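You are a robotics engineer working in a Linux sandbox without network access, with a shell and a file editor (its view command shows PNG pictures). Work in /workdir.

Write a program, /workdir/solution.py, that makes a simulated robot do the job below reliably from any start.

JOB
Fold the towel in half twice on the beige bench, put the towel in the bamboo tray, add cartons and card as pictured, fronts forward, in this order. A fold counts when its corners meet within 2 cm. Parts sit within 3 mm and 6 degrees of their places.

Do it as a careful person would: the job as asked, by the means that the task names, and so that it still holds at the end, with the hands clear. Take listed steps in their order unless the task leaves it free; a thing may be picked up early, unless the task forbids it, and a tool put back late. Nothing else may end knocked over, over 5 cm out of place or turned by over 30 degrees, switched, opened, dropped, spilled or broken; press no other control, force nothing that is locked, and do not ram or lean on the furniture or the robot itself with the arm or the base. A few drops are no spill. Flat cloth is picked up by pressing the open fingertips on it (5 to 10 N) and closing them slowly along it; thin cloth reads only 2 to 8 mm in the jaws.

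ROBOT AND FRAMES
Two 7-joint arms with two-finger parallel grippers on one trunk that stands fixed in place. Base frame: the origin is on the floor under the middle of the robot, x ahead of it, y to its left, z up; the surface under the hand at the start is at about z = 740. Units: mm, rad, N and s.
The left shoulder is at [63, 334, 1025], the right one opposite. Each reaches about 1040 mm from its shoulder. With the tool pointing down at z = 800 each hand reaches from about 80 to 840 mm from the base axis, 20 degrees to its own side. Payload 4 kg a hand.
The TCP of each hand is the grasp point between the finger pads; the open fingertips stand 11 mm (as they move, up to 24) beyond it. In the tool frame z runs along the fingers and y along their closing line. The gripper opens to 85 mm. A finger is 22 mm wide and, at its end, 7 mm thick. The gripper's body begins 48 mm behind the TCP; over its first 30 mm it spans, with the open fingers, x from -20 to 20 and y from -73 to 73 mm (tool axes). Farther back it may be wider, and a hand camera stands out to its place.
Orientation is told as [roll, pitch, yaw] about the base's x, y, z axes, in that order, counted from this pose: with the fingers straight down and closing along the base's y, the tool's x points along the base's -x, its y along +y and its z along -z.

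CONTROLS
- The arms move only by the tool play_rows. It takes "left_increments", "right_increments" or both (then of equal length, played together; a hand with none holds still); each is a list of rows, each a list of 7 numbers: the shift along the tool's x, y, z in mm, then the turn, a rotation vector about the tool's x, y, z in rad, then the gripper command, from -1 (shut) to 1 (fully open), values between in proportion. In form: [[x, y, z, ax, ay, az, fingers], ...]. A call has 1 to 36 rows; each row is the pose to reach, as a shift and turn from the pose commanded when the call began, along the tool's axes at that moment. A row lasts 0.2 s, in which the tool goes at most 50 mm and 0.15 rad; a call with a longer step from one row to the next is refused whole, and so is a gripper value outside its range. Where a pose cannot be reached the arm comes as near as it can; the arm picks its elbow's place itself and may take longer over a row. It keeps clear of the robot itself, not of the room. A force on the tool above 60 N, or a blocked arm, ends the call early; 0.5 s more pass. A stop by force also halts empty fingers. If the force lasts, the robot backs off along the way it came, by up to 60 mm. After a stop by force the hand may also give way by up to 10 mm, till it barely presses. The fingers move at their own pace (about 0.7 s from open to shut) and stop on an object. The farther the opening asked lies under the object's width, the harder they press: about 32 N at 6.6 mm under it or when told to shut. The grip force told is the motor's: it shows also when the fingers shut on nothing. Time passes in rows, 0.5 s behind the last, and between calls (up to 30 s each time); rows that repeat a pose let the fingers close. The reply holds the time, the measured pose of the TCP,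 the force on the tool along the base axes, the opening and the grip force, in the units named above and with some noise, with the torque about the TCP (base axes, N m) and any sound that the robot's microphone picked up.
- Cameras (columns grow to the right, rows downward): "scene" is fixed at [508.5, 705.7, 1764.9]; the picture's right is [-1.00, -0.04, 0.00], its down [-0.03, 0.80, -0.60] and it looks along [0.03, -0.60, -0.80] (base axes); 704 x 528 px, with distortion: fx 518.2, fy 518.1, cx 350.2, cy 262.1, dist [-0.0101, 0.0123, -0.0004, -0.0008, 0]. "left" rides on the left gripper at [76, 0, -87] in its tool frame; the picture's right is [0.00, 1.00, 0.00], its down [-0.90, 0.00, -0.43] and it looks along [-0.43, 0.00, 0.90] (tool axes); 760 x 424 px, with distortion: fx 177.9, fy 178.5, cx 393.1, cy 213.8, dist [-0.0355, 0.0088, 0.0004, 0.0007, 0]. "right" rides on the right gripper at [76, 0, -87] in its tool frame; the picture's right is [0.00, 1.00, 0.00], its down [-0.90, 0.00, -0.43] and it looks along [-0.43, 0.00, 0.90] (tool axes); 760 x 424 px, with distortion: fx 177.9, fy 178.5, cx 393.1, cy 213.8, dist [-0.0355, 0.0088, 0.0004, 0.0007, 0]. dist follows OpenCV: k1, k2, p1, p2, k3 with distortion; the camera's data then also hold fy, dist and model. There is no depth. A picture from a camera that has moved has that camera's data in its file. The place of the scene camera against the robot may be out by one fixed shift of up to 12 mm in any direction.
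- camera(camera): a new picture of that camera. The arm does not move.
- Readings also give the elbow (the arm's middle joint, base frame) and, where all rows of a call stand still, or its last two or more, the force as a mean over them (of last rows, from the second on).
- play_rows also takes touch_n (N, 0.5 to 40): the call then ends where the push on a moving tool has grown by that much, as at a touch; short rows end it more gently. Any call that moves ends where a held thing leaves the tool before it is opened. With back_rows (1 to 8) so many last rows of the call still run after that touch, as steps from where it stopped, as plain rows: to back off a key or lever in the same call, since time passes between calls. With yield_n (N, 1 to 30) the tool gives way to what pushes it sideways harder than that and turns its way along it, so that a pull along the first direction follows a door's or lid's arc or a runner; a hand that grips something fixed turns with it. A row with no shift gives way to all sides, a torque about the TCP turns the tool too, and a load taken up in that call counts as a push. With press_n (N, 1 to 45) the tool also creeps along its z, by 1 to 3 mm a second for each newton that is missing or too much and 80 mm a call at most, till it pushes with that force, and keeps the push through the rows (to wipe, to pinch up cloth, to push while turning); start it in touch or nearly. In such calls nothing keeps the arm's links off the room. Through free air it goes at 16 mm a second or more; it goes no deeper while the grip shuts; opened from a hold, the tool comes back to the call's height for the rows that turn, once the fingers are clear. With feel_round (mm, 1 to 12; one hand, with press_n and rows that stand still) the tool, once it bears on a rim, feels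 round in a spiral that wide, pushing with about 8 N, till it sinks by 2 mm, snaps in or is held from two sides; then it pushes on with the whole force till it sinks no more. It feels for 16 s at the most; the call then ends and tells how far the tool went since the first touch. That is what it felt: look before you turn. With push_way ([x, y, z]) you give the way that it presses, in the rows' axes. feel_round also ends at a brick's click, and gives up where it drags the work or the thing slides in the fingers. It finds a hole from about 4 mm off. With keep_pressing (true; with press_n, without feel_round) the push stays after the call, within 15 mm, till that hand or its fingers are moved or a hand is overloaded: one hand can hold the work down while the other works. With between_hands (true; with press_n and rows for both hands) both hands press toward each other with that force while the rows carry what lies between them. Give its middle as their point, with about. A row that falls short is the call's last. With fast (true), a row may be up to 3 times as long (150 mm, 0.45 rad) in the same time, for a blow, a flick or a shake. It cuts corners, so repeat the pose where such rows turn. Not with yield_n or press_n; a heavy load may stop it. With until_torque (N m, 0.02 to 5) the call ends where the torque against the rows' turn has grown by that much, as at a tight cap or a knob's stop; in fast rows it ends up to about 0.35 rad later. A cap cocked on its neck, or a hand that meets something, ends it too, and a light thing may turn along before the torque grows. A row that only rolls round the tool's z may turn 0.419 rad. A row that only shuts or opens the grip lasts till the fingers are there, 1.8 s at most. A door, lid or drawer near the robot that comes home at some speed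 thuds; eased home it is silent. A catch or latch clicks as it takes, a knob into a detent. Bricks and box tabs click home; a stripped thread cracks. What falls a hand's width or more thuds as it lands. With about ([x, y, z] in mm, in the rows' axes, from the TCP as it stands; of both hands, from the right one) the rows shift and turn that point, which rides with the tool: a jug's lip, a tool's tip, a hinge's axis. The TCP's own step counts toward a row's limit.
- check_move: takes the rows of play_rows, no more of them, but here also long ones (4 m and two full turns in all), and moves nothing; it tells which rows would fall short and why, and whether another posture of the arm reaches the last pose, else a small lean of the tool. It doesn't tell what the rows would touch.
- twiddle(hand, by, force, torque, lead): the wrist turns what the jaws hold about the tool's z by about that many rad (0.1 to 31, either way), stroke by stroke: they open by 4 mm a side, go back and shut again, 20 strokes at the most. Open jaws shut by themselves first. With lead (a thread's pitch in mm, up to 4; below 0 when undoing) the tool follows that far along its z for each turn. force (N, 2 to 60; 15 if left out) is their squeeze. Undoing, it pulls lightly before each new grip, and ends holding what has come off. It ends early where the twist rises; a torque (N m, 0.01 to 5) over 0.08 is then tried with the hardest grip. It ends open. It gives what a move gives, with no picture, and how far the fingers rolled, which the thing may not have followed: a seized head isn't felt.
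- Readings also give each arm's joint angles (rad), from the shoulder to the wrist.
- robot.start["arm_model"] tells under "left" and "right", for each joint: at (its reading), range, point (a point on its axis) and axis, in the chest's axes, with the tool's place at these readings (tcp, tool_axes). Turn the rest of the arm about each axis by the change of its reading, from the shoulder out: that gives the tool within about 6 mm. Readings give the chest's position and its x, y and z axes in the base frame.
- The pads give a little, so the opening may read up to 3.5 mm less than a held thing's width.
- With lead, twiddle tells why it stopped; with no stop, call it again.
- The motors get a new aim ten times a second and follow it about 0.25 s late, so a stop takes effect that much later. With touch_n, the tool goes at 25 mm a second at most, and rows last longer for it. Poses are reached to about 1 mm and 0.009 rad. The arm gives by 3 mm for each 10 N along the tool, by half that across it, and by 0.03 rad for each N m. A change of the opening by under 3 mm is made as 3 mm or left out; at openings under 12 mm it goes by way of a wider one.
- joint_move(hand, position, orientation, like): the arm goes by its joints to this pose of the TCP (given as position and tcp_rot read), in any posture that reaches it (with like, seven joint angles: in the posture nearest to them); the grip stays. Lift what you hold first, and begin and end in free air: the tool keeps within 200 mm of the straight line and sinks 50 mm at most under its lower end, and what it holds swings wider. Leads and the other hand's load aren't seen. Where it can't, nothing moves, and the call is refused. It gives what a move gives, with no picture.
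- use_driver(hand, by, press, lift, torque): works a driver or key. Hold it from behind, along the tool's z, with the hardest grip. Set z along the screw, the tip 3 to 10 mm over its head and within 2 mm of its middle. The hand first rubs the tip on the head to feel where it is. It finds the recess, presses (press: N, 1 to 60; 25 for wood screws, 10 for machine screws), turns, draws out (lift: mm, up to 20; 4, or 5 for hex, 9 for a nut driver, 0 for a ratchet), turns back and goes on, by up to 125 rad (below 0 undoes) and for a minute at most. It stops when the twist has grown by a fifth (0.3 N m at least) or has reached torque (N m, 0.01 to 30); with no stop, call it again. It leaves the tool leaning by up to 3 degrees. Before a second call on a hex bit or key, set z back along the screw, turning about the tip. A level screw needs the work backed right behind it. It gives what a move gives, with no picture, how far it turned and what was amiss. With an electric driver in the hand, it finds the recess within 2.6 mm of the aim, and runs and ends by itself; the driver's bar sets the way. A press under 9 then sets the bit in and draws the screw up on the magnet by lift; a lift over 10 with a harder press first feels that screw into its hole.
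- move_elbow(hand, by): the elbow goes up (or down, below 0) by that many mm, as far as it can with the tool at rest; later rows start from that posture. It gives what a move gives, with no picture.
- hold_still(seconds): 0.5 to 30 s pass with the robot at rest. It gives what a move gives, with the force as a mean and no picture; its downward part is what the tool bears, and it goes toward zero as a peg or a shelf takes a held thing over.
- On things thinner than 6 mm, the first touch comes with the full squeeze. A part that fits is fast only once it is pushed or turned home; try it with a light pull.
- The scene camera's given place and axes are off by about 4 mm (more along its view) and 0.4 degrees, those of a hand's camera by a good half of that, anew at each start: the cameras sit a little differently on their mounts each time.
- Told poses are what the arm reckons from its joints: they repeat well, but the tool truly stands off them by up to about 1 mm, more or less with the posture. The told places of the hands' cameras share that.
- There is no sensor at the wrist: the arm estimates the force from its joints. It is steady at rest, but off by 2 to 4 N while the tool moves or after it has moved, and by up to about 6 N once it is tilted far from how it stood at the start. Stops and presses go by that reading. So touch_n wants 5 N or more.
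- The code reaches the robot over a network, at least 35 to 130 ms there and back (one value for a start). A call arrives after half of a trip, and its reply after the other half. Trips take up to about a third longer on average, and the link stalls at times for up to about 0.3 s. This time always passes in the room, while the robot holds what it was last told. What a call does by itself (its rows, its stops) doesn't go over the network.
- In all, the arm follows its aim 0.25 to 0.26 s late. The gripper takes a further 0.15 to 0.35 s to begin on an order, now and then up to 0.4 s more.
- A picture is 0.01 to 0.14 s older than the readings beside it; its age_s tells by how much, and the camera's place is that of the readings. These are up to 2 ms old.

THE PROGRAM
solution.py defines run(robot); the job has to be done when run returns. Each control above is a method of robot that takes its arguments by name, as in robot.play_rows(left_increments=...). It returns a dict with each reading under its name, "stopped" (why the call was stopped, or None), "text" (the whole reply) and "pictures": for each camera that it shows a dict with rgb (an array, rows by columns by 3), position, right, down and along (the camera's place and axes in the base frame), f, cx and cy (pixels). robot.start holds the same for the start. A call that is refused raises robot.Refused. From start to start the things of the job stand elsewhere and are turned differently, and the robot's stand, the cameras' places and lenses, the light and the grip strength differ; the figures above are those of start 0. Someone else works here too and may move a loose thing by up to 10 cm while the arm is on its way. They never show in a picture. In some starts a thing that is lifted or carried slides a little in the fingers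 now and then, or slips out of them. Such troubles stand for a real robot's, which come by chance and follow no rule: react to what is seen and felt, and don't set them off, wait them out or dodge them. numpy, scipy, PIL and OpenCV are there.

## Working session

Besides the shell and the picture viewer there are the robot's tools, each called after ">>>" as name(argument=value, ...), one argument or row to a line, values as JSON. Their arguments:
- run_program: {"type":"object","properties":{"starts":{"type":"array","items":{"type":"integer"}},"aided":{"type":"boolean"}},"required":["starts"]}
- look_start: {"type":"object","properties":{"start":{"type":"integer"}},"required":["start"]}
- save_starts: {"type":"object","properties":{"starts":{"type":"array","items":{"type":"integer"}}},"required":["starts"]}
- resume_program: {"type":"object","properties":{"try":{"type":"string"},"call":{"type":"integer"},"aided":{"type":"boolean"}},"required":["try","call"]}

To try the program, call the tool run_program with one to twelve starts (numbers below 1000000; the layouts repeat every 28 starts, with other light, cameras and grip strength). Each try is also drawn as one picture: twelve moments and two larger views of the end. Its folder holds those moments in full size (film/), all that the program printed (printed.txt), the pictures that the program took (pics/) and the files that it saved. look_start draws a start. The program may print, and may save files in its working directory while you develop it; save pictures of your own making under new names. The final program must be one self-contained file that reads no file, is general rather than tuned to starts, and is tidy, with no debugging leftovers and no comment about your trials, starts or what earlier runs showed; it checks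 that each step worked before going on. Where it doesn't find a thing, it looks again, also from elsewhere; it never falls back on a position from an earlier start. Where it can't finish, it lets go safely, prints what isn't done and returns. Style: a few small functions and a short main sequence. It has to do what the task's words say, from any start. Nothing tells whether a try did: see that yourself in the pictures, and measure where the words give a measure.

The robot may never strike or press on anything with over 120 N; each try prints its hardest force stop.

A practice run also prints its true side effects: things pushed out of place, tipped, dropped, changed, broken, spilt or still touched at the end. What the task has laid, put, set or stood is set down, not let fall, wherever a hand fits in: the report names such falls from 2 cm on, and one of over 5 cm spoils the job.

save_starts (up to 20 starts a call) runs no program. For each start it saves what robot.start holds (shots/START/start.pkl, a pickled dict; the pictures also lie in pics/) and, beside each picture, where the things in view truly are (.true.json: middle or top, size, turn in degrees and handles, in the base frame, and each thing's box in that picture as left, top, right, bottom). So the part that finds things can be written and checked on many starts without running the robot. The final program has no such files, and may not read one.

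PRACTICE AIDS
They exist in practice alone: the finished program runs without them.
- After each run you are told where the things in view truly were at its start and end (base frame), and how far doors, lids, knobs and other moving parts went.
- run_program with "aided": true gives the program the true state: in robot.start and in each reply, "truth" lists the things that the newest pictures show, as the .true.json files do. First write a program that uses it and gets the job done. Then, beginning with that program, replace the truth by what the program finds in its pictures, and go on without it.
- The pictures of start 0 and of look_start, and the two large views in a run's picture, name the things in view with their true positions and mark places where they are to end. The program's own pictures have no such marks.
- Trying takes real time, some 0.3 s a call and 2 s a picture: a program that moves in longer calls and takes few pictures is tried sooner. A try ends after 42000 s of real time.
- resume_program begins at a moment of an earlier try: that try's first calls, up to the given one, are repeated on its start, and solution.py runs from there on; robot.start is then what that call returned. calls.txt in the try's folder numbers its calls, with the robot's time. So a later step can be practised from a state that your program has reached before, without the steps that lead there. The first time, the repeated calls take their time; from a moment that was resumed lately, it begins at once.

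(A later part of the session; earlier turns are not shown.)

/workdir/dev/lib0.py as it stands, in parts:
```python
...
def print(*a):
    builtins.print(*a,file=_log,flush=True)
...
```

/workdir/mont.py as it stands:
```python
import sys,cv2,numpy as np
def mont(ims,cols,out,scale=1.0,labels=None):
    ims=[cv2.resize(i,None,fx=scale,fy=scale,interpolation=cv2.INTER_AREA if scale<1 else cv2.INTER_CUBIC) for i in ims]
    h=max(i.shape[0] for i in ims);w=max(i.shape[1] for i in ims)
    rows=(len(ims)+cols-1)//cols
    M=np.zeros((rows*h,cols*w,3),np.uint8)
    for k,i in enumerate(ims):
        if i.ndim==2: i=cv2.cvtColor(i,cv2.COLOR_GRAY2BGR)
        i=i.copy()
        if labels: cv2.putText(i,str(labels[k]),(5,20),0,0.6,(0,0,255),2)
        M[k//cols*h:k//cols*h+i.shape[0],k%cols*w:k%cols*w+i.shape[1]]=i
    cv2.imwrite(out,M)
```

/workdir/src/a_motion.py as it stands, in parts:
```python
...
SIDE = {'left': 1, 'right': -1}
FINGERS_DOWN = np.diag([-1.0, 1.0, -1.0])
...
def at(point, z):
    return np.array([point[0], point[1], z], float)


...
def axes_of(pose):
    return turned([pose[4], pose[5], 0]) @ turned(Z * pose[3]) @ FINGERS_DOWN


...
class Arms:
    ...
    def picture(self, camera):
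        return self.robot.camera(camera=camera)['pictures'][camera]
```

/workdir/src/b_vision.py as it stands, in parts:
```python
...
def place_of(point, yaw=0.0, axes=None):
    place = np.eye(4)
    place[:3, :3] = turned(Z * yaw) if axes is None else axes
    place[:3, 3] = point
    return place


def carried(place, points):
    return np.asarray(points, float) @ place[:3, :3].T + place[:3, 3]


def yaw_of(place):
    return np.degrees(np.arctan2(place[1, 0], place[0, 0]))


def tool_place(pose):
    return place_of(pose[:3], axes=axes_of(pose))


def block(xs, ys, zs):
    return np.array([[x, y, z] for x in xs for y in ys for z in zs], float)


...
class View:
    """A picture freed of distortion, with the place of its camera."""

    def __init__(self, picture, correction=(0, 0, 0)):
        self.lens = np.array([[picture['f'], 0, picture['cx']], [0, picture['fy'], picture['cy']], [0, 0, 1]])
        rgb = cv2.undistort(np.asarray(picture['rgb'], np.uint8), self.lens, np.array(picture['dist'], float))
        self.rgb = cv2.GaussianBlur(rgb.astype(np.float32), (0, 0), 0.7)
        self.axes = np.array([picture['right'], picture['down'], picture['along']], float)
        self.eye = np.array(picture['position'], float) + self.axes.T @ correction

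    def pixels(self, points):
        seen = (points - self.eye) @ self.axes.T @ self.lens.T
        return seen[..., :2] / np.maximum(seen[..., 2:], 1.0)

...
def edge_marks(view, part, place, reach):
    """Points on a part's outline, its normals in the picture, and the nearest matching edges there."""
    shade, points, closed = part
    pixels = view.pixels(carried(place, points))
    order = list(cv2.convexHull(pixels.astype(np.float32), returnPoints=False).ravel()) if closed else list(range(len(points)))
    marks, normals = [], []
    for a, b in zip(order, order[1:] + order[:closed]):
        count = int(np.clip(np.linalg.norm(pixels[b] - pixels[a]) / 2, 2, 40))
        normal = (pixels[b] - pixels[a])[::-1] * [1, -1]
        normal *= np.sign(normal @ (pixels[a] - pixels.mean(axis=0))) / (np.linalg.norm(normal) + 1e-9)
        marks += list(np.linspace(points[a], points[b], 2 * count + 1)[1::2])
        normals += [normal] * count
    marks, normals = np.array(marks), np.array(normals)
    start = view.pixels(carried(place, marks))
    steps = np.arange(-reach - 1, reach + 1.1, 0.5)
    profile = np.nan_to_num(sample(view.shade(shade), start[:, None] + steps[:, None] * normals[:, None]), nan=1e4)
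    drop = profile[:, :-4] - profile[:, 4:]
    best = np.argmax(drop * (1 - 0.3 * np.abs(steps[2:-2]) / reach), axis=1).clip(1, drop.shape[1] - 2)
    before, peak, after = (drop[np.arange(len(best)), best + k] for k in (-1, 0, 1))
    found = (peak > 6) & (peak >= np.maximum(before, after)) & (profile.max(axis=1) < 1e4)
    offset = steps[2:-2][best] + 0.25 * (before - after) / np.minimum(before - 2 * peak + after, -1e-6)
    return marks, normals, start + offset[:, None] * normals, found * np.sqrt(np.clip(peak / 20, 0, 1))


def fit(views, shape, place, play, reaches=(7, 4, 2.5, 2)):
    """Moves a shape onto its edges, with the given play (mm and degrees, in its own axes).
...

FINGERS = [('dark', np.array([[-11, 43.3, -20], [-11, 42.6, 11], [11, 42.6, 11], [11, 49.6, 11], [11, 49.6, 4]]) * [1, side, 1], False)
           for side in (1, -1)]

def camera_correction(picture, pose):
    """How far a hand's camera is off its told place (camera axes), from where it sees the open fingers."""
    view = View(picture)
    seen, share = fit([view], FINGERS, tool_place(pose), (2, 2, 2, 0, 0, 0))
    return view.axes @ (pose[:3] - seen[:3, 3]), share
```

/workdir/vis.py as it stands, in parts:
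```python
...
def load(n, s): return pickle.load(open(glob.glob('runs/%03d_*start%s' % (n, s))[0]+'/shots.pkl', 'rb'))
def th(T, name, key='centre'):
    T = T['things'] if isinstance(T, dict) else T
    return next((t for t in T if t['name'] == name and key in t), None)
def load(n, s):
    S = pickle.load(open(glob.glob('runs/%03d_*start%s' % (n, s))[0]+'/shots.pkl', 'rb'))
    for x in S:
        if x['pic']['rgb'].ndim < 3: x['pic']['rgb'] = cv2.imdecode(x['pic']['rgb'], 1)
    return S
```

View /workdir/v/m.png

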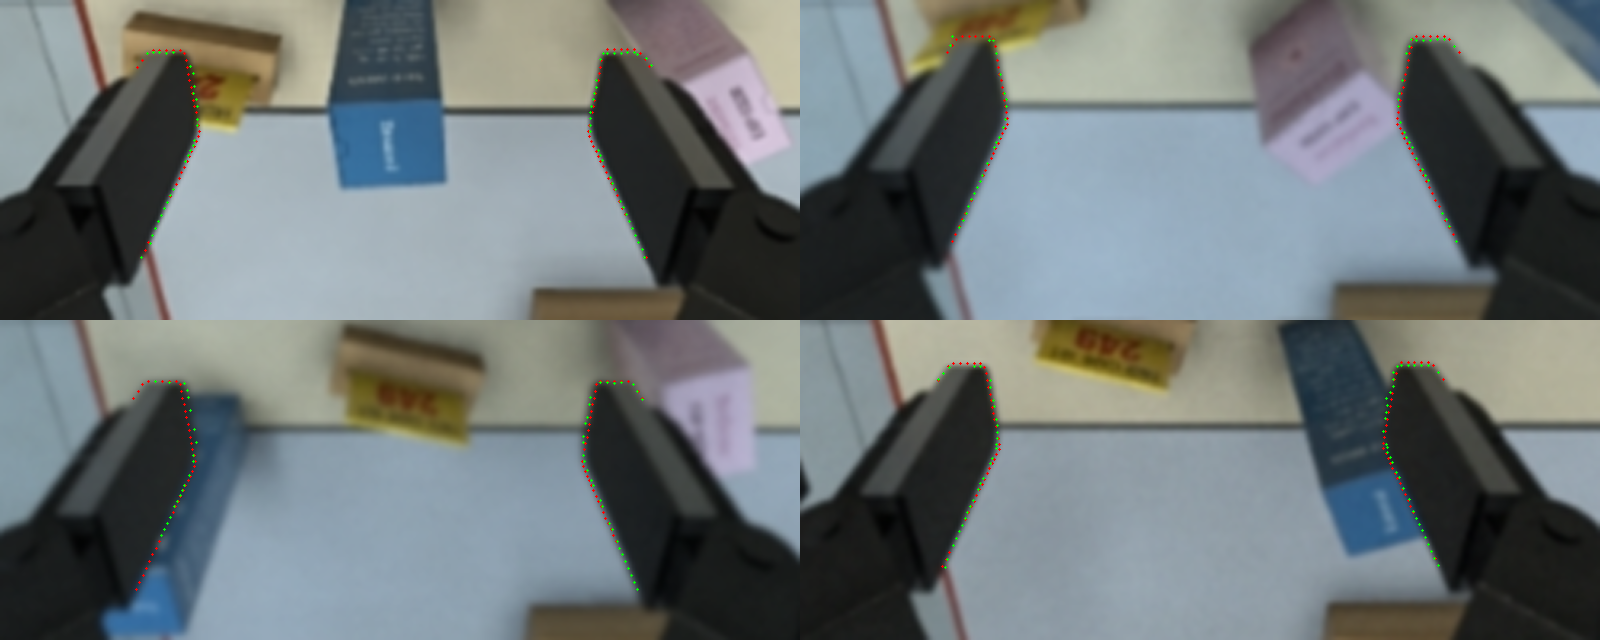

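```bash
cd /workdir; python3 - <<'EOF'
s=open('src/b_vision.py').read()
s=s.replace("def __init__(self, picture, correction=(0, 0, 0)):","def __init__(self, picture, eye=None):")
s=s.replace("self.eye = np.array(picture['position'], float) + self.axes.T @ correction","self.eye = np.array(picture['position'] if eye is None else eye, float)")
a=s.index("    best = np.argmax(drop"); b=s.index("    offset = steps")
s=s[:a]+"""    peaks = drop[:, 1:-1] * (drop[:, 1:-1] >= np.maximum(drop[:, :-2], drop[:, 2:]))
    best = 1 + np.argmax(peaks * (1 - 0.4 * np.abs(steps[3:-3]) / reach), axis=1)
    before, peak, after = (drop[np.arange(len(best)), best + k] for k in (-1, 0, 1))
    found = (peaks.max(axis=1) > 6) & (profile.max(axis=1) < 1e4)
"""+s[b:]
s=s.replace("offset = steps[2:-2][best] + 0.25 * (before - after) / np.minimum(before - 2 * peak + after, -1e-6)","offset = steps[2:-2][best] + 0.25 * found * (before - after) / np.minimum(before - 2 * peak + after, -1e-6)")
s=s.replace("steps = np.arange(-reach - 1, reach + 1.1, 0.5)","steps = np.arange(-reach - 1.5, reach + 1.6, 0.5)")
a=s.index("def camera_correction")
s=s[:a]+'''def camera_mount(picture, pose):
    """Where a hand's camera sits in the tool frame, from where it sees the open fingers; None if it doesn't."""
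    view = View(picture)
    tool, share = fit([view], FINGERS, tool_place(pose), (2, 2, 2, 0, 0, 0))
    return tool[:3, :3].T @ (view.eye - tool[:3, 3]) if share > 0.6 else None
'''
open('src/b_vision.py','w').write(s)
EOF
cat > dv.py <<'EOF'
import glob as _g
exec(''.join(open(f).read() for f in sorted(_g.glob('src/[a-f]_*.py'))))
from vis import load, th
from mont import mont
np.set_printoptions(precision=2,suppress=True,linewidth=200)
def views(S):
    M={}
    for h in SIDE:
        m=[camera_mount(x['pic'],x['pose'][h]) for x in S if x['cam']==h and x['width'][h]>84.5][:3]
        m=[k for k in m if k is not None]
        M[h]=np.median(m,0) if m else np.array([76,0,-87.])
    for x in S:
        h=x['cam']; x['v']=View(x['pic'],None if h=='scene' else carried(tool_place(x['pose'][h]),M[h]))
    return M
def draw(v,shape,pl,crop=None,sc=3,reach=2.5):
    uv=np.vstack([v.pixels(carried(pl,p[1])) for p in shape])
    x0,y0=np.maximum(uv.min(0)-12,0).astype(int); x1,y1=(uv.max(0)+12).astype(int)
    if crop: x0,y0,x1,y1=crop
    im=cv2.resize(v.rgb[y0:y1,x0:x1,::-1].astype('u1'),None,fx=sc,fy=sc,interpolation=cv2.INTER_CUBIC).copy()
    for part in shape:
        m,n,aim,st=edge_marks(v,part,pl,reach); uv=v.pixels(carried(pl,m))
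        for q,w,k in zip(uv,aim,st):
            cv2.circle(im,tuple(((q-[x0,y0]+.5)*sc).astype(int)),1,(0,0,255),-1)
            if k>0: cv2.circle(im,tuple(((w-[x0,y0]+.5)*sc).astype(int)),1,(0,255,0),-1)
    return im
EOF
cat > t_a.py <<'EOF'
exec(open('dv.py').read())
parts={'body':('bamboo',block((-106,170),(-106,106),(0,30)),True),'blue':('dark',block((113.8,160.2),(-73.2,-26.8),(28.3,)),True),'pink':('dark',block((115.8,158.2),(7.8,76.2),(28.3,)),True),
 'slot':('dark',block((-119.3,-114.7),(-36.3,36.3),(24.5,)),True),'block':('bamboo',np.array([[-108,-49.5,25],[-128,-49.5,25],[-128,49.5,25],[-108,49.5,25]]),False)}
R={k:[] for k in parts}; A=[]; ims=[]
for s in [0,1,2,4,5,6,9,11,14,16,21,22]:
    S=load(15,s); M=views(S)
    m=np.array([camera_mount(x['pic'],x['pose']['right']) for x in S if x['cam']=='right' and x['width']['right']>84.5 and camera_mount(x['pic'],x['pose']['right']) is not None])
    x=S[3]; t=th(x['truth'],'bamboo tray','top'); pl=place_of(at(t['top'],740))
    p,sh=fit([x['v']],list(parts.values()),pl,(10,10,1.5,0,0,3))
    print(s,len(m),M['right'],m.std(0),'tray',p[:3,3]-pl[:3,3],'%.2f %.2f'%(yaw_of(p),sh))
    for k in parts:
        q,sh=fit([x['v']],[parts[k]],p,(3,3,0,0,0,0),(3,2)); R[k].append([*(q[:2,3]-p[:2,3]),sh])
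    if s in (0,9,6): ims.append(draw(x['v'],list(parts.values()),p,sc=2.3))
for k in R: print(k,np.mean(R[k],0),np.std(R[k],0))
mont(ims,3,'v/m.png')
EOF
python3 t_a.py
```

```text
0 9 [ 76.02   0.31 -86.38] [0.33 0.16 0.22] tray [-0.31  1.18 -1.24] 0.06 0.90
1 9 [ 77.13   0.68 -82.91] [0.15 0.18 0.29] tray [ 1.12  0.85 -1.53] 0.07 0.89
2 9 [ 75.74   2.   -86.43] [0.15 0.13 0.21] tray [-0.95  0.27 -2.12] -0.09 0.91
4 9 [ 75.56  -0.73 -88.09] [0.12 0.08 0.28] tray [-0.77  1.93 -2.28] 0.04 0.89
5 4 [ 74.85   1.13 -83.79] [0.11 0.08 0.06] tray [-0.26  0.55 -2.31] 0.04 0.89
6 9 [ 78.37   1.37 -87.09] [0.19 0.22 0.16] tray [ 0.28  0.35 -2.53] -0.17 0.90
9 9 [ 73.63  -1.72 -87.35] [0.24 0.19 0.41] tray [-1.26  1.76 -2.43] 0.17 0.88
11 9 [ 78.83  -3.3  -87.24] [0.16 0.13 0.14] tray [ 0.3   0.25 -2.3 ] -0.04 0.91
14 8 [ 76.     0.72 -85.46] [0.23 0.25 0.07] tray [-0.3   1.4  -2.28] 0.23 0.92
16 8 [ 77.92   0.17 -85.64] [0.35 0.14 0.4 ] tray [ 0.3   1.34 -1.48] 0.18 0.86
21 5 [ 76.09  -0.15 -85.34] [0.11 0.09 0.14] tray [-0.09  1.09 -1.49] -0.02 0.89
22 9 [ 76.04   0.81 -88.11] [0.25 0.17 0.43] tray [-0.8   1.93 -2.31] -0.09 0.92
body [-0.17 -0.1   0.79] [0.1  0.03 0.03]
blue [0.52 0.3  0.98] [0.1  0.22 0.04]
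pink [0.62 0.51 0.93] [0.1  0.23 0.07]
slot [-1.12  0.13  1.  ] [0.3  0.16 0.  ]
block [0.64 0.41 1.  ] [0.23 0.14 0.  ]
```

View /workdir/v/m.png

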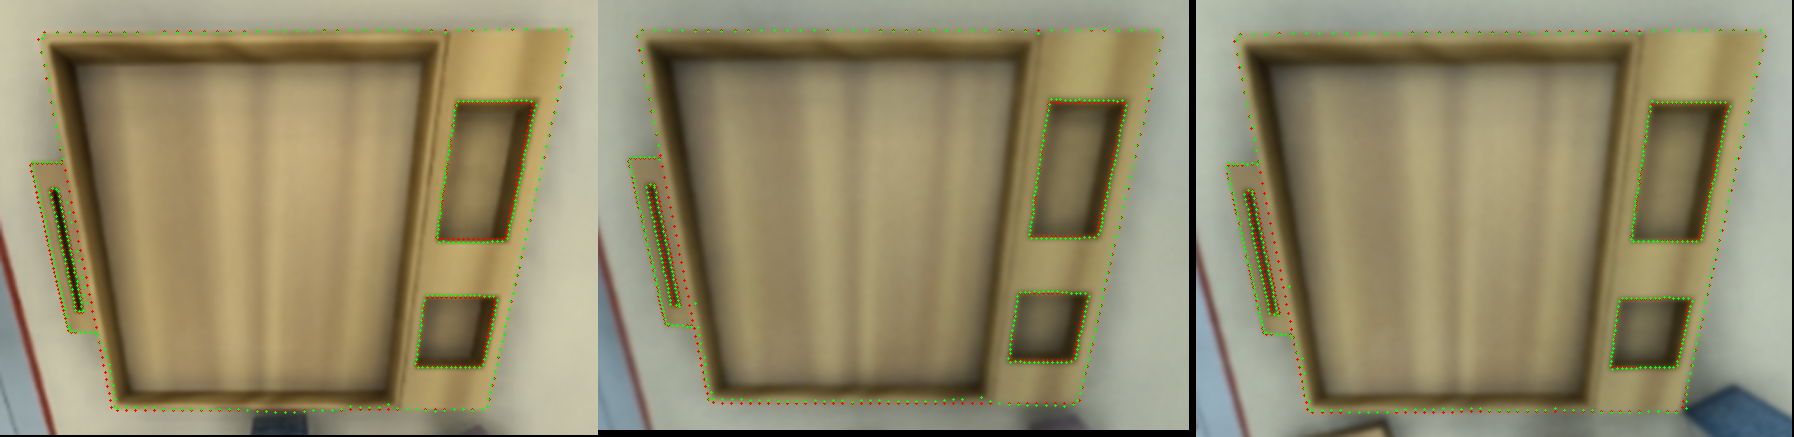

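```bash
cd /workdir; cat > t_a.py <<'EOF'
exec(open('dv.py').read())
from scipy.optimize import least_squares
G={'body':[-106,170,-106,106,29],'blue':[113.8,160.2,-73.2,-26.8,28.3],'pink':[115.8,158.2,7.8,76.2,28.3],'slot':[-119.8,-115.2,-36.3,36.3,24.5],'block':[-128,-108,-49.5,49.5,25]}
def part(k,g):
    if k=='body': return ('bamboo',block(g[:2],g[2:4],(0,g[4])),True)
    if k=='block': return ('bamboo',np.array([[g[1],g[2],g[4]],[g[0],g[2],g[4]],[g[0],g[3],g[4]],[g[1],g[3],g[4]]]),False)
    return ('dark',block(g[:2],g[2:4],g[4:]),True)
D=[]
for s in [0,1,2,4,5,6,9,11,14,16,21,22]:
    S=load(15,s); views(S)
    for x in S:
        if x['cam']=='right' and x['tag'] in ('survey','tray','large wash carton look','large wash carton over','price card over','price card after','large wash carton after','price card look','final'):
            t=th(x['truth'],'bamboo tray','top')
            if t: D.append((s,x['tag'],x['v'],place_of(at(t['top'],740),t['yaw']+90)))
for it in range(3):
    P=[fit([v],[part(k,g) for k,g in G.items()],pl,(3,3,0.5,0,0,1))[0] for s,tag,v,pl in D]
    for k,g in G.items():
        g=np.array(g,float); Ms=[(v,p,edge_marks(v,part(k,g),p,2.5)) for (s,tag,v,_),p in zip(D,P)]
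        def res(q):
            sc=np.array([(q[1]-q[0])/(g[1]-g[0]),(q[3]-q[2])/(g[3]-g[2]),q[4]/g[4]]); 
            return np.concatenate([((v.pixels(carried(p,(m-[g[0],g[2],0])*sc+[q[0],q[2],0]))-a)*n).sum(1)[st>.7] for v,p,(m,n,a,st) in Ms]+[(q-g)*3])
        G[k]=least_squares(res,g,loss='cauchy',f_scale=.5).x
        if it==2: print(k,G[k],'centre',G[k][:2].mean().round(2),G[k][2:4].mean().round(2))
for tag in set(d[1] for d in D):
    E=np.array([p[:3,3]-d[3][:3,3] for d,p in zip(D,P) if d[1]==tag]); print(tag,len(E),np.median(E,0),E.std(0))
EOF
python3 t_a.py
```

```text
body [-105.02  169.89 -105.22  105.96   28.07] centre 32.43 0.37
blue [112.88 160.54 -74.23 -25.91  28.81] centre 136.71 -50.07
pink [114.83 158.65   6.95  76.4   28.93] centre 136.74 41.67
slot [-120.2  -115.34  -36.11   36.64   24.34] centre -117.77 0.26
block [-127.35 -108.    -49.28   49.87   24.3 ] centre -117.67 0.3
price card look 9 [-0.81  1.27 -0.01] [1.03 0.9  0.35]
large wash carton look 12 [-0.21  1.55 -0.34] [0.76 0.69 0.35]
price card after 10 [-1.08  1.59 -0.4 ] [1.05 0.74 0.62]
survey 12 [-0.98  1.28 -0.5 ] [1.   0.82 0.45]
large wash carton after 11 [ 0.41  1.13 -0.84] [0.79 0.65 0.37]
price card over 10 [-0.14  0.9  -0.32] [0.67 0.6  0.74]
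large wash carton over 11 [ 0.23  0.99 -0.93] [0.57 0.54 0.55]
final 10 [-0.57  1.18 -0.88] [1.04 0.58 0.44]
tray 12 [-0.07  1.2  -0.88] [0.74 0.6  0.28]
```

```bash
cd /workdir; cat > src/c_things.py <<'EOF'


# ---------------------------------------------------------------- finding the tray, the cartons and the card
# The tray's origin is under the middle of the towel's compartment, x toward the pockets. An item's
# origin is the middle of its foot, x along its width, and its front faces -y.

TRAY = [('bamboo', block((-105.2, 169.8), (-105.6, 105.6), (0, 28.1)), True),
        ('bamboo', np.array([[-108, -49.6, 24.3], [-127.4, -49.6, 24.3], [-127.4, 49.6, 24.3], [-108, 49.6, 24.3]]), False),
        ('dark', block((112.9, 160.7), (-74.2, -26.0), (28.9,)), True),
        ('dark', block((114.9, 158.7), (7.0, 76.5), (28.9,)), True),
        ('dark', block((-120.1, -115.3), (-36.4, 36.4), (24.3,)), True)]
TRAY_FLOOR = 5.0


class Item:
    def __init__(self, name, colour, size, seat, rim, hold):
        self.name, self.colour, self.size, self.rim, self.hold = name, colour, np.array(size, float), rim, hold
        self.seat = place_of([*seat, TRAY_FLOOR], -90)
        self.corners = block((-0.5, 0.5), (-0.5, 0.5), (0, 1)) * size
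        self.shape = [(colour, self.corners, True)]
        self.radius = np.hypot(*size[:2]) / 2


WASH = Item('blue carton', 'blue', (44, 44, 135), (136.8, -50.1), rim=30, hold=17)
CREAM = Item('pink carton', 'pink', (66, 40, 90), (136.8, 41.8), rim=30, hold=17)
CARD = Item('price card', 'yellow', (70, 3, 62), (-117.7, 0), rim=25, hold=10)
EOF
cat > t_a.py <<'EOF'
exec(open('dv.py').read())
N={'large wash carton':WASH,'small cream carton':CREAM,'price card':CARD}
E={}; ims=[]
rng=np.random.default_rng(0)
for s in [0,1,2,4,5,6,9,11,14,16,21,22]:
    S=load(15,s); views(S)
    for x in S:
        for n,I in N.items():
            if not x['tag'].startswith(n): continue
            k=x['tag'][len(n)+1:]; t=th(x['truth'],n)
            if not t or t['tilt']>3 or k in('around','in'): continue
            pl=place_of(at(t['centre'],t['foot_top_z'][0]),t['yaw'])
            if k in ('look','hover','after'):
                p0=pl@place_of([*rng.normal(0,3,2),0],rng.normal(0,4)); p,sh=fit([x['v']],I.shape,p0,(8,8,0.5,0,0,8))
            else:
                T=tool_place(x['pose']['right']); p0=T@place_of([0,0,I.size[2]-I.hold],axes=FINGERS_DOWN); p,sh=fit([x['v']],I.shape,p0,(4,0.7,4,0.2,1.5,0.3))
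            d=np.linalg.inv(pl)@p; e=[*d[:3,3],*Rotation.from_matrix(d[:3,:3]).as_rotvec(degrees=True),sh]
            E.setdefault((I.name,k),[]).append(e)
            if k=='over' and s in (1,9,11,16): ims.append(draw(x['v'],I.shape,p,crop=(325,150,465,330),sc=2.5))
for k,e in E.items(): e=np.array(e); print(k,len(e),e.mean(0),e.std(0),'min %.2f'%e[:,-1].min())
mont(ims,4,'v/m.png')
EOF
python3 t_a.py
```

```text
('blue carton', 'look') 12 [ 0.05 -0.49 -0.52 -0.   -0.   -0.3   0.79] [1.22 0.82 0.12 0.   0.   0.45 0.13] min 0.51
('blue carton', 'hover') 12 [-0.9  -0.35 -1.11 -0.   -0.   -0.41  0.89] [0.84 0.42 0.2  0.   0.   0.64 0.15] min 0.56
('blue carton', 'held') 12 [ 0.63 -0.22 -2.79 -0.05  0.43 -0.08  0.91] [0.66 0.38 0.48 0.14 0.17 0.12 0.1 ] min 0.64
('blue carton', 'lifted') 12 [ 0.67 -0.24 -2.75 -0.03  0.46 -0.09  0.92] [0.81 0.45 0.5  0.14 0.16 0.16 0.09] min 0.67
('blue carton', 'over') 11 [-0.73  0.06 -2.79 -0.01  0.95 -0.07  0.86] [0.97 0.6  0.68 0.26 0.42 0.26 0.06] min 0.76
('blue carton', 'after') 10 [-1.58 -0.16 -0.55 -0.   -0.   -0.16  0.87] [0.53 0.45 0.22 0.   0.   0.37 0.06] min 0.80
('pink carton', 'look') 11 [-0.1  -0.12 -0.28  0.    0.   -0.    0.98] [0.75 0.95 0.08 0.   0.   0.38 0.04] min 0.88
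('pink carton', 'hover') 10 [-1.08 -0.14 -0.83 -0.   -0.    0.1   0.94] [0.7  0.5  0.32 0.   0.   0.24 0.05] min 0.85
('pink carton', 'held') 10 [ 0.71 -0.09 -2.34 -0.09  0.68 -0.03  0.9 ] [0.91 0.47 0.46 0.13 0.13 0.16 0.03] min 0.84
('pink carton', 'lifted') 10 [ 0.57 -0.17  5.28 -0.03  0.83 -0.02  0.81] [ 0.95  0.86 23.08  0.13  0.31  0.16  0.23] min 0.13
('pink carton', 'over') 5 [-15.32  21.49   5.98  -0.07   0.71 -18.89   0.75] [30.98 43.22 13.99  0.11  0.77 37.57  0.3 ] min 0.16
('price card', 'look') 10 [ 0.16  0.72  0.04 -0.    0.   -0.28  0.88] [1.11 0.77 0.01 0.   0.   0.34 0.04] min 0.83
('price card', 'hover') 10 [ 0.49  0.13  0.02  0.   -0.   -0.28  0.64] [1.96 0.58 0.02 0.   0.   1.27 0.07] min 0.58
('price card', 'held') 10 [-3.46  0.31  0.61  0.02 -0.04 -0.03  0.57] [1.18 0.47 1.15 0.21 0.15 0.39 0.06] min 0.47
('price card', 'lifted') 10 [-3.02  0.09  8.29  0.04  0.34 -0.    0.8 ] [ 1.35  0.54 21.95  0.19  0.25  0.33  0.18] min 0.27
('price card', 'over') 10 [ -5.93 -17.68   5.13   0.07   0.09   5.63   0.7 ] [10.69 54.44 10.52  0.1   0.23 17.11  0.17] min 0.24
('price card', 'after') 6 [ 0.88  0.64 -0.    0.   -0.   -0.77  0.43] [2.35 2.24 0.01 0.   0.   6.51 0.08] min 0.33
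('pink carton', 'after') 4 [-1.59  0.64 -0.11  0.   -0.    0.26  0.85] [0.67 1.73 0.19 0.   0.   0.31 0.13] min 0.63
```

View /workdir/v/m.png

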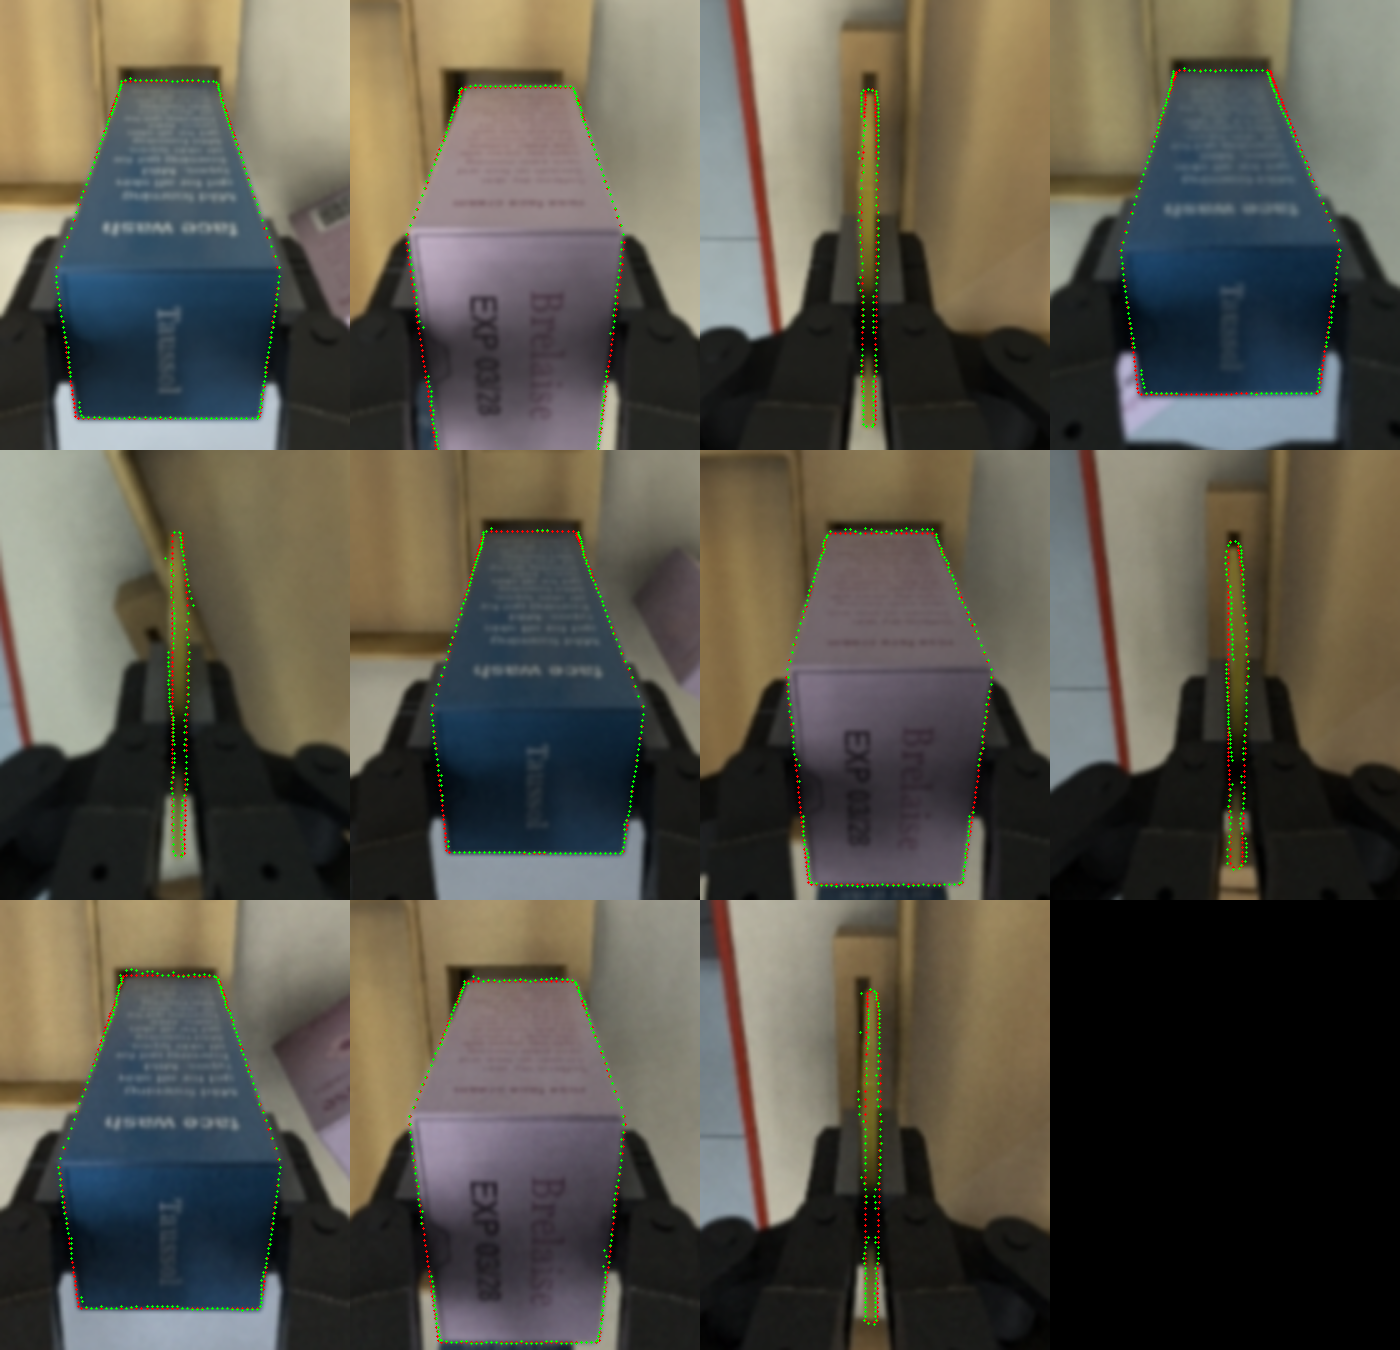

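```bash
cd /workdir; sed -i 's|/ 2, 2, 40))|/ 3, 8, 24))|' src/b_vision.py; cat > t_a.py <<'EOF'
exec(open('dv.py').read())
N={'large wash carton':WASH,'small cream carton':CREAM,'price card':CARD}
DD={}
for s in [0,1,2,4,5,6,9,11,14,16,21,22]:
    S=load(15,s); views(S); DD[s]=[x for x in S if x['tag'].endswith(('over','held','hover','look'))]
def test(dm,shr,ck):
  E={}
  for s,S in DD.items():
    for x in S:
        for n,I in N.items():
            if not x['tag'].startswith(n): continue
            k=x['tag'][len(n)+1:]; t=th(x['truth'],n); T=tool_place(x['pose']['right'])
            if not t or t['tilt']>3: continue
            v=x['v']; eye=v.eye.copy(); v.eye=eye+T[:3,:3]@dm
            shape=[(I.colour,block((-.5,.5),(-.5,.5),(0,1))*(I.size-[shr,shr if I is not CARD else -ck,0]),True)]
            pl=place_of(at(t['centre'],t['centre'][2]-I.size[2]/2),t['yaw'])
            if k in('look','hover'):
                pl[2,3]=t['foot_top_z'][0]; p,sh=fit([v],shape,pl,(8,8,0.3,0,0,8))
            else:
                p0=T@place_of([0,0,I.size[2]-I.hold],axes=FINGERS_DOWN); p,sh=fit([v],shape,p0,(4,0.7,3,0.2,0.7,0.3))
                if k=='held': pl[2,3]=t['foot_top_z'][0]
            d=np.linalg.inv(pl)@p; e=[*d[:3,3],Rotation.from_matrix(d[:3,:3]).as_rotvec(degrees=True)[1],sh]
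            if k=='over':
                tt=th(x['truth'],'bamboo tray','top'); tp=place_of(at(tt['top'],740),tt['yaw']+90)
                q,sh2=fit([v],TRAY,tp,(5,5,1,0,0,2)); d=np.linalg.inv(I.seat)@np.linalg.inv(q)@p-np.linalg.inv(I.seat)@np.linalg.inv(tp)@pl
                e+=[*d[:3,3],sh2]
            v.eye=eye
            if np.abs(e[:3]).max()<8: E.setdefault((I.name,k),[]).append(e)
  print(dm,shr,ck)
  for k,e in E.items(): e=np.array(e); print(' ',k,len(e),e.mean(0),e.std(0))
test(np.array([0,0,0]),0,0)
test(np.array([-0.5,0,-1.0]),0.5,0.7)
EOF
python3 t_a.py
```

```text
[0 0 0] 0 0
  ('blue carton', 'look') 12 [ 0.28 -0.24 -0.11 -0.    0.65] [0.98 0.61 0.03 0.   0.16]
  ('blue carton', 'hover') 12 [-2.46 -0.33 -0.23 -0.    0.65] [0.98 0.68 0.09 0.   0.15]
  ('blue carton', 'held') 12 [ 0.47 -0.16 -3.99  0.37  0.91] [0.61 0.39 0.44 0.15 0.1 ]
  ('blue carton', 'over') 11 [-0.61  0.11 -4.27  0.74  0.84  0.85 -0.22 -2.2   0.82] [0.86 0.57 0.47 0.32 0.07 0.55 0.57 0.8  0.03]
  ('pink carton', 'look') 11 [-0.02 -0.22 -0.1   0.    0.97] [0.87 1.01 0.02 0.   0.06]
  ('pink carton', 'hover') 10 [-2.21 -0.22 -0.3  -0.    0.82] [1.04 0.54 0.09 0.   0.07]
  ('pink carton', 'held') 10 [ 0.75 -0.09 -3.56  0.42  0.89] [0.84 0.48 0.45 0.16 0.04]
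  ('pink carton', 'over') 4 [ 0.47 -0.12 -3.33  0.43  0.86  1.29 -0.6  -0.36  0.6 ] [0.63 0.23 0.36 0.43 0.05 0.58 0.37 0.63 0.06]
  ('price card', 'look') 10 [ 0.   -0.04  0.05  0.    0.81] [0.81 1.07 0.01 0.   0.06]
  ('price card', 'hover') 10 [ 1.1   0.06  0.01 -0.    0.64] [0.81 0.53 0.03 0.   0.06]
  ('price card', 'held') 10 [ 3.78  0.27 -5.49  0.16  0.68] [0.94 0.45 1.3  0.07 0.06]
  ('price card', 'over') 8 [-2.26  0.36 -0.76 -0.01  0.79 -1.29  0.75  0.44  0.44] [0.91 0.43 2.49 0.14 0.06 1.27 0.69 2.98 0.05]
[-0.5  0.  -1. ] 0.5 0.7
  ('blue carton', 'look') 12 [ 0.3  -0.35 -0.14 -0.    0.86] [0.77 0.39 0.02 0.   0.16]
  ('blue carton', 'hover') 12 [-1.26 -0.35 -0.26 -0.    0.9 ] [0.74 0.41 0.06 0.   0.13]
  ('blue carton', 'held') 12 [ 0.4  -0.18 -2.21  0.23  0.91] [0.57 0.37 0.43 0.13 0.1 ]
  ('blue carton', 'over') 11 [-0.78  0.09 -2.47  0.64  0.86  0.18 -0.21 -1.36  0.82] [0.84 0.59 0.46 0.33 0.06 0.61 0.57 0.8  0.03]
  ('pink carton', 'look') 11 [-0.08 -0.12 -0.02  0.    0.98] [0.64 0.84 0.03 0.   0.04]
  ('pink carton', 'hover') 10 [-1.24 -0.11 -0.15 -0.    0.95] [0.59 0.48 0.07 0.   0.05]
  ('pink carton', 'held') 10 [ 0.51 -0.09 -1.88  0.37  0.91] [0.78 0.48 0.45 0.1  0.03]
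  ('pink carton', 'over') 4 [ 0.13 -0.11 -1.63  0.41  0.91  0.44 -0.5   0.41  0.6 ] [0.79 0.22 0.38 0.57 0.03 0.72 0.32 0.64 0.06]
  ('price card', 'look') 10 [-0.45  0.61  0.03  0.    0.81] [1.19 0.87 0.01 0.   0.06]
  ('price card', 'hover') 10 [ 0.13  0.03  0.   -0.    0.73] [1.4  0.6  0.04 0.   0.08]
  ('price card', 'held') 10 [ 3.91  0.31 -4.08  0.15  0.67] [0.9  0.56 1.24 0.06 0.05]
  ('price card', 'over') 8 [-2.05  0.25  0.4  -0.01  0.76 -1.59  0.6   0.66  0.44] [0.88 0.5  1.95 0.14 0.09 1.14 0.72 2.48 0.05]
```

```bash
cd /workdir; cat > t_a.py <<'EOF'
exec(open('dv.py').read())
from scipy.optimize import least_squares
N={'large wash carton':WASH,'small cream carton':CREAM}
D=[]
for s in [0,1,2,4,5,6,9,11,14,16,21,22]:
    S=load(15,s); views(S)
    for x in S:
        for n,I in N.items():
            k=x['tag'][len(n)+1:]
            if not x['tag'].startswith(n) or k not in ('look','hover','around','held'): continue
            t=th(x['truth'],n); pl=place_of(at(t['centre'],740),t['yaw'])
            if t['tilt']>0: continue
            p,sh=fit([x['v']],I.shape,pl,(3,3,3,0,0,1))
            m,nn,a,st=edge_marks(x['v'],I.shape[0],p,2.5); ok=st>.7
            pl=place_of(pl[:3,3],yaw_of(p))
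            D.append((I is CREAM,x['v'],x['v'].eye.copy(),axes_of(x['pose']['right']),pl,m[ok]/I.size,nn[ok],a[ok],I,k))
def res(q,free):
    q=q*free; out=[]
    for j,v,eye,R,pl,m,n,a,I,k in D:
        v.eye=eye+R@[q[0],0,q[1]]
        sz=I.size+[q[2+3*j],q[2+3*j],q[3+3*j]]
        f=lambda o:((v.pixels(carried(pl,m*sz)+o)-a)*n).sum(1)+q[4+3*j]
        r=f(0); J=np.stack([f(X)-r,f(Y)-r],1); o=-np.linalg.solve(J.T@J/20+np.eye(2)*.3,J.T@r/20)
        out+= [(r+J@o)/20**.5,o*.3**.5]
    return np.concatenate(out+[q*.05])
for free in ([1,1,1,1,1,1,1,1],[1,1,0,0,1,0,0,1],[0,0,1,1,1,1,1,1],[1,1,1,0,0,1,0,0],[0,0,1,0,1,1,0,1]):
    r=least_squares(res,np.zeros(8),args=(np.array(free),),loss='soft_l1',f_scale=.15); print(free,r.x*free,'%.1f'%r.cost)
EOF
python3 t_a.py
```

```text
[1, 1, 1, 1, 1, 1, 1, 1] [-0.67 -3.29 -0.5   0.83 -0.3  -0.76  0.7   0.2 ] 34.2
[1, 1, 0, 0, 1, 0, 0, 1] [-0.35 -2.93  0.   -0.   -0.46  0.    0.   -0.17] 37.0
[0, 0, 1, 1, 1, 1, 1, 1] [ 0.   -0.   -0.83 -2.4  -0.06 -1.28 -2.22  0.45] 39.3
[1, 1, 1, 0, 0, 1, 0, 0] [-0.8  -2.37 -0.95  0.    0.   -0.62  0.    0.  ] 35.1
[0, 0, 1, 0, 1, 1, 0, 1] [ 0.   -0.   -1.96 -0.   -0.19 -2.32  0.    0.31] 68.4
```

```bash
cd /workdir; python3 - <<'EOF'
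s=open('src/b_vision.py').read()
a=s.index("FINGERS = ["); b=s.index("def camera_mount")
s=s[:a]+'''PAD = np.array([[-11.6, 43.3, -23], [-11.6, 42.6, 8], [10.4, 42.6, 8], [10.4, 49.6, 8], [10.4, 49.6, 1]])
FINGERS = [('dark', PAD * [1, side, 1], False) for side in (1, -1)]


'''+s[b:]
open('src/b_vision.py','w').write(s)
EOF
cat > t_b.py <<'EOF'
exec(open('dv.py').read())
from scipy.optimize import least_squares
G={'body':[-106,170,-106,106,30],'blue':[113,161,-74,-26,30],'pink':[115,159,7,77,30],'slot':[-119.8,-115.2,-36.3,36.3,25],'block':[-128,-108,-49.5,49.5,25]}
def part(k,g):
    if k=='body': return ('bamboo',block(g[:2],g[2:4],(0,g[4])),True)
    if k=='block': return ('bamboo',np.array([[g[1],g[2],g[4]],[g[0],g[2],g[4]],[g[0],g[3],g[4]],[g[1],g[3],g[4]]]),False)
    return ('dark',block(g[:2],g[2:4],g[4:]),True)
D=[]
for s in [0,1,2,4,5,6,9,11,14,16,21,22]:
    S=load(15,s); views(S)
    for x in S:
        if x['cam']=='right' and x['tag'] in ('survey','tray','large wash carton look','large wash carton over','price card over','price card after','large wash carton after','price card look','final'):
            t=th(x['truth'],'bamboo tray','top')
            if t: D.append((s,x['tag'],x['v'],place_of(at(t['top'],740),t['yaw']+90)))
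for it in range(4):
    P=[fit([v],[part(k,g) for k,g in G.items()],pl,(3,3,0.2,0,0,1))[0] for s,tag,v,pl in D]
    for k,g in G.items():
        g=np.array(g,float); Ms=[(v,p,edge_marks(v,part(k,g),p,2.5)) for (s,tag,v,_),p in zip(D,P)]
        def res(q):
            sc=np.array([(q[1]-q[0])/(g[1]-g[0]),(q[3]-q[2])/(g[3]-g[2]),q[4]/g[4]]); 
            return np.concatenate([((v.pixels(carried(p,(m-[g[0],g[2],0])*sc+[q[0],q[2],0]))-a)*n).sum(1)[st>.7] for v,p,(m,n,a,st) in Ms]+[(q-g)*3])
        G[k]=least_squares(res,g,loss='cauchy',f_scale=.5).x
        if it==3: print(k,G[k],'centre',G[k][:2].mean().round(2),G[k][2:4].mean().round(2))
for tag in set(d[1] for d in D):
    E=np.array([p[:3,3]-d[3][:3,3] for d,p in zip(D,P) if d[1]==tag]); print(tag,len(E),np.median(E,0),E.std(0))
EOF
python3 t_b.py
```

```text
body [-104.11  170.02 -104.73  106.01   28.94] centre 32.95 0.64
blue [113.03 160.67 -73.98 -25.68  29.84] centre 136.85 -49.83
pink [115.03 158.76   7.22  76.58  29.72] centre 136.89 41.9
slot [-120.26 -115.38  -36.26   36.54   24.63] centre -117.82 0.14
block [-127.39 -108.    -49.47   49.94   24.62] centre -117.7 0.24
survey 12 [-0.99  0.57 -0.04] [1.07 0.7  0.09]
price card over 10 [-0.11  0.23  0.11] [0.69 0.56 0.21]
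large wash carton look 12 [-0.58  0.46  0.01] [0.91 0.57 0.1 ]
price card look 9 [-0.4   0.62  0.  ] [0.98 0.99 0.06]
final 10 [-0.75  0.59 -0.08] [1.13 0.5  0.08]
price card after 10 [-1.13  0.97 -0.02] [1.23 0.58 0.11]
large wash carton over 11 [ 0.    0.34 -0.05] [0.74 0.47 0.33]
tray 12 [-0.25  0.54 -0.1 ] [0.75 0.5  0.11]
large wash carton after 11 [ 0.15  0.48 -0.02] [0.95 0.58 0.16]
```

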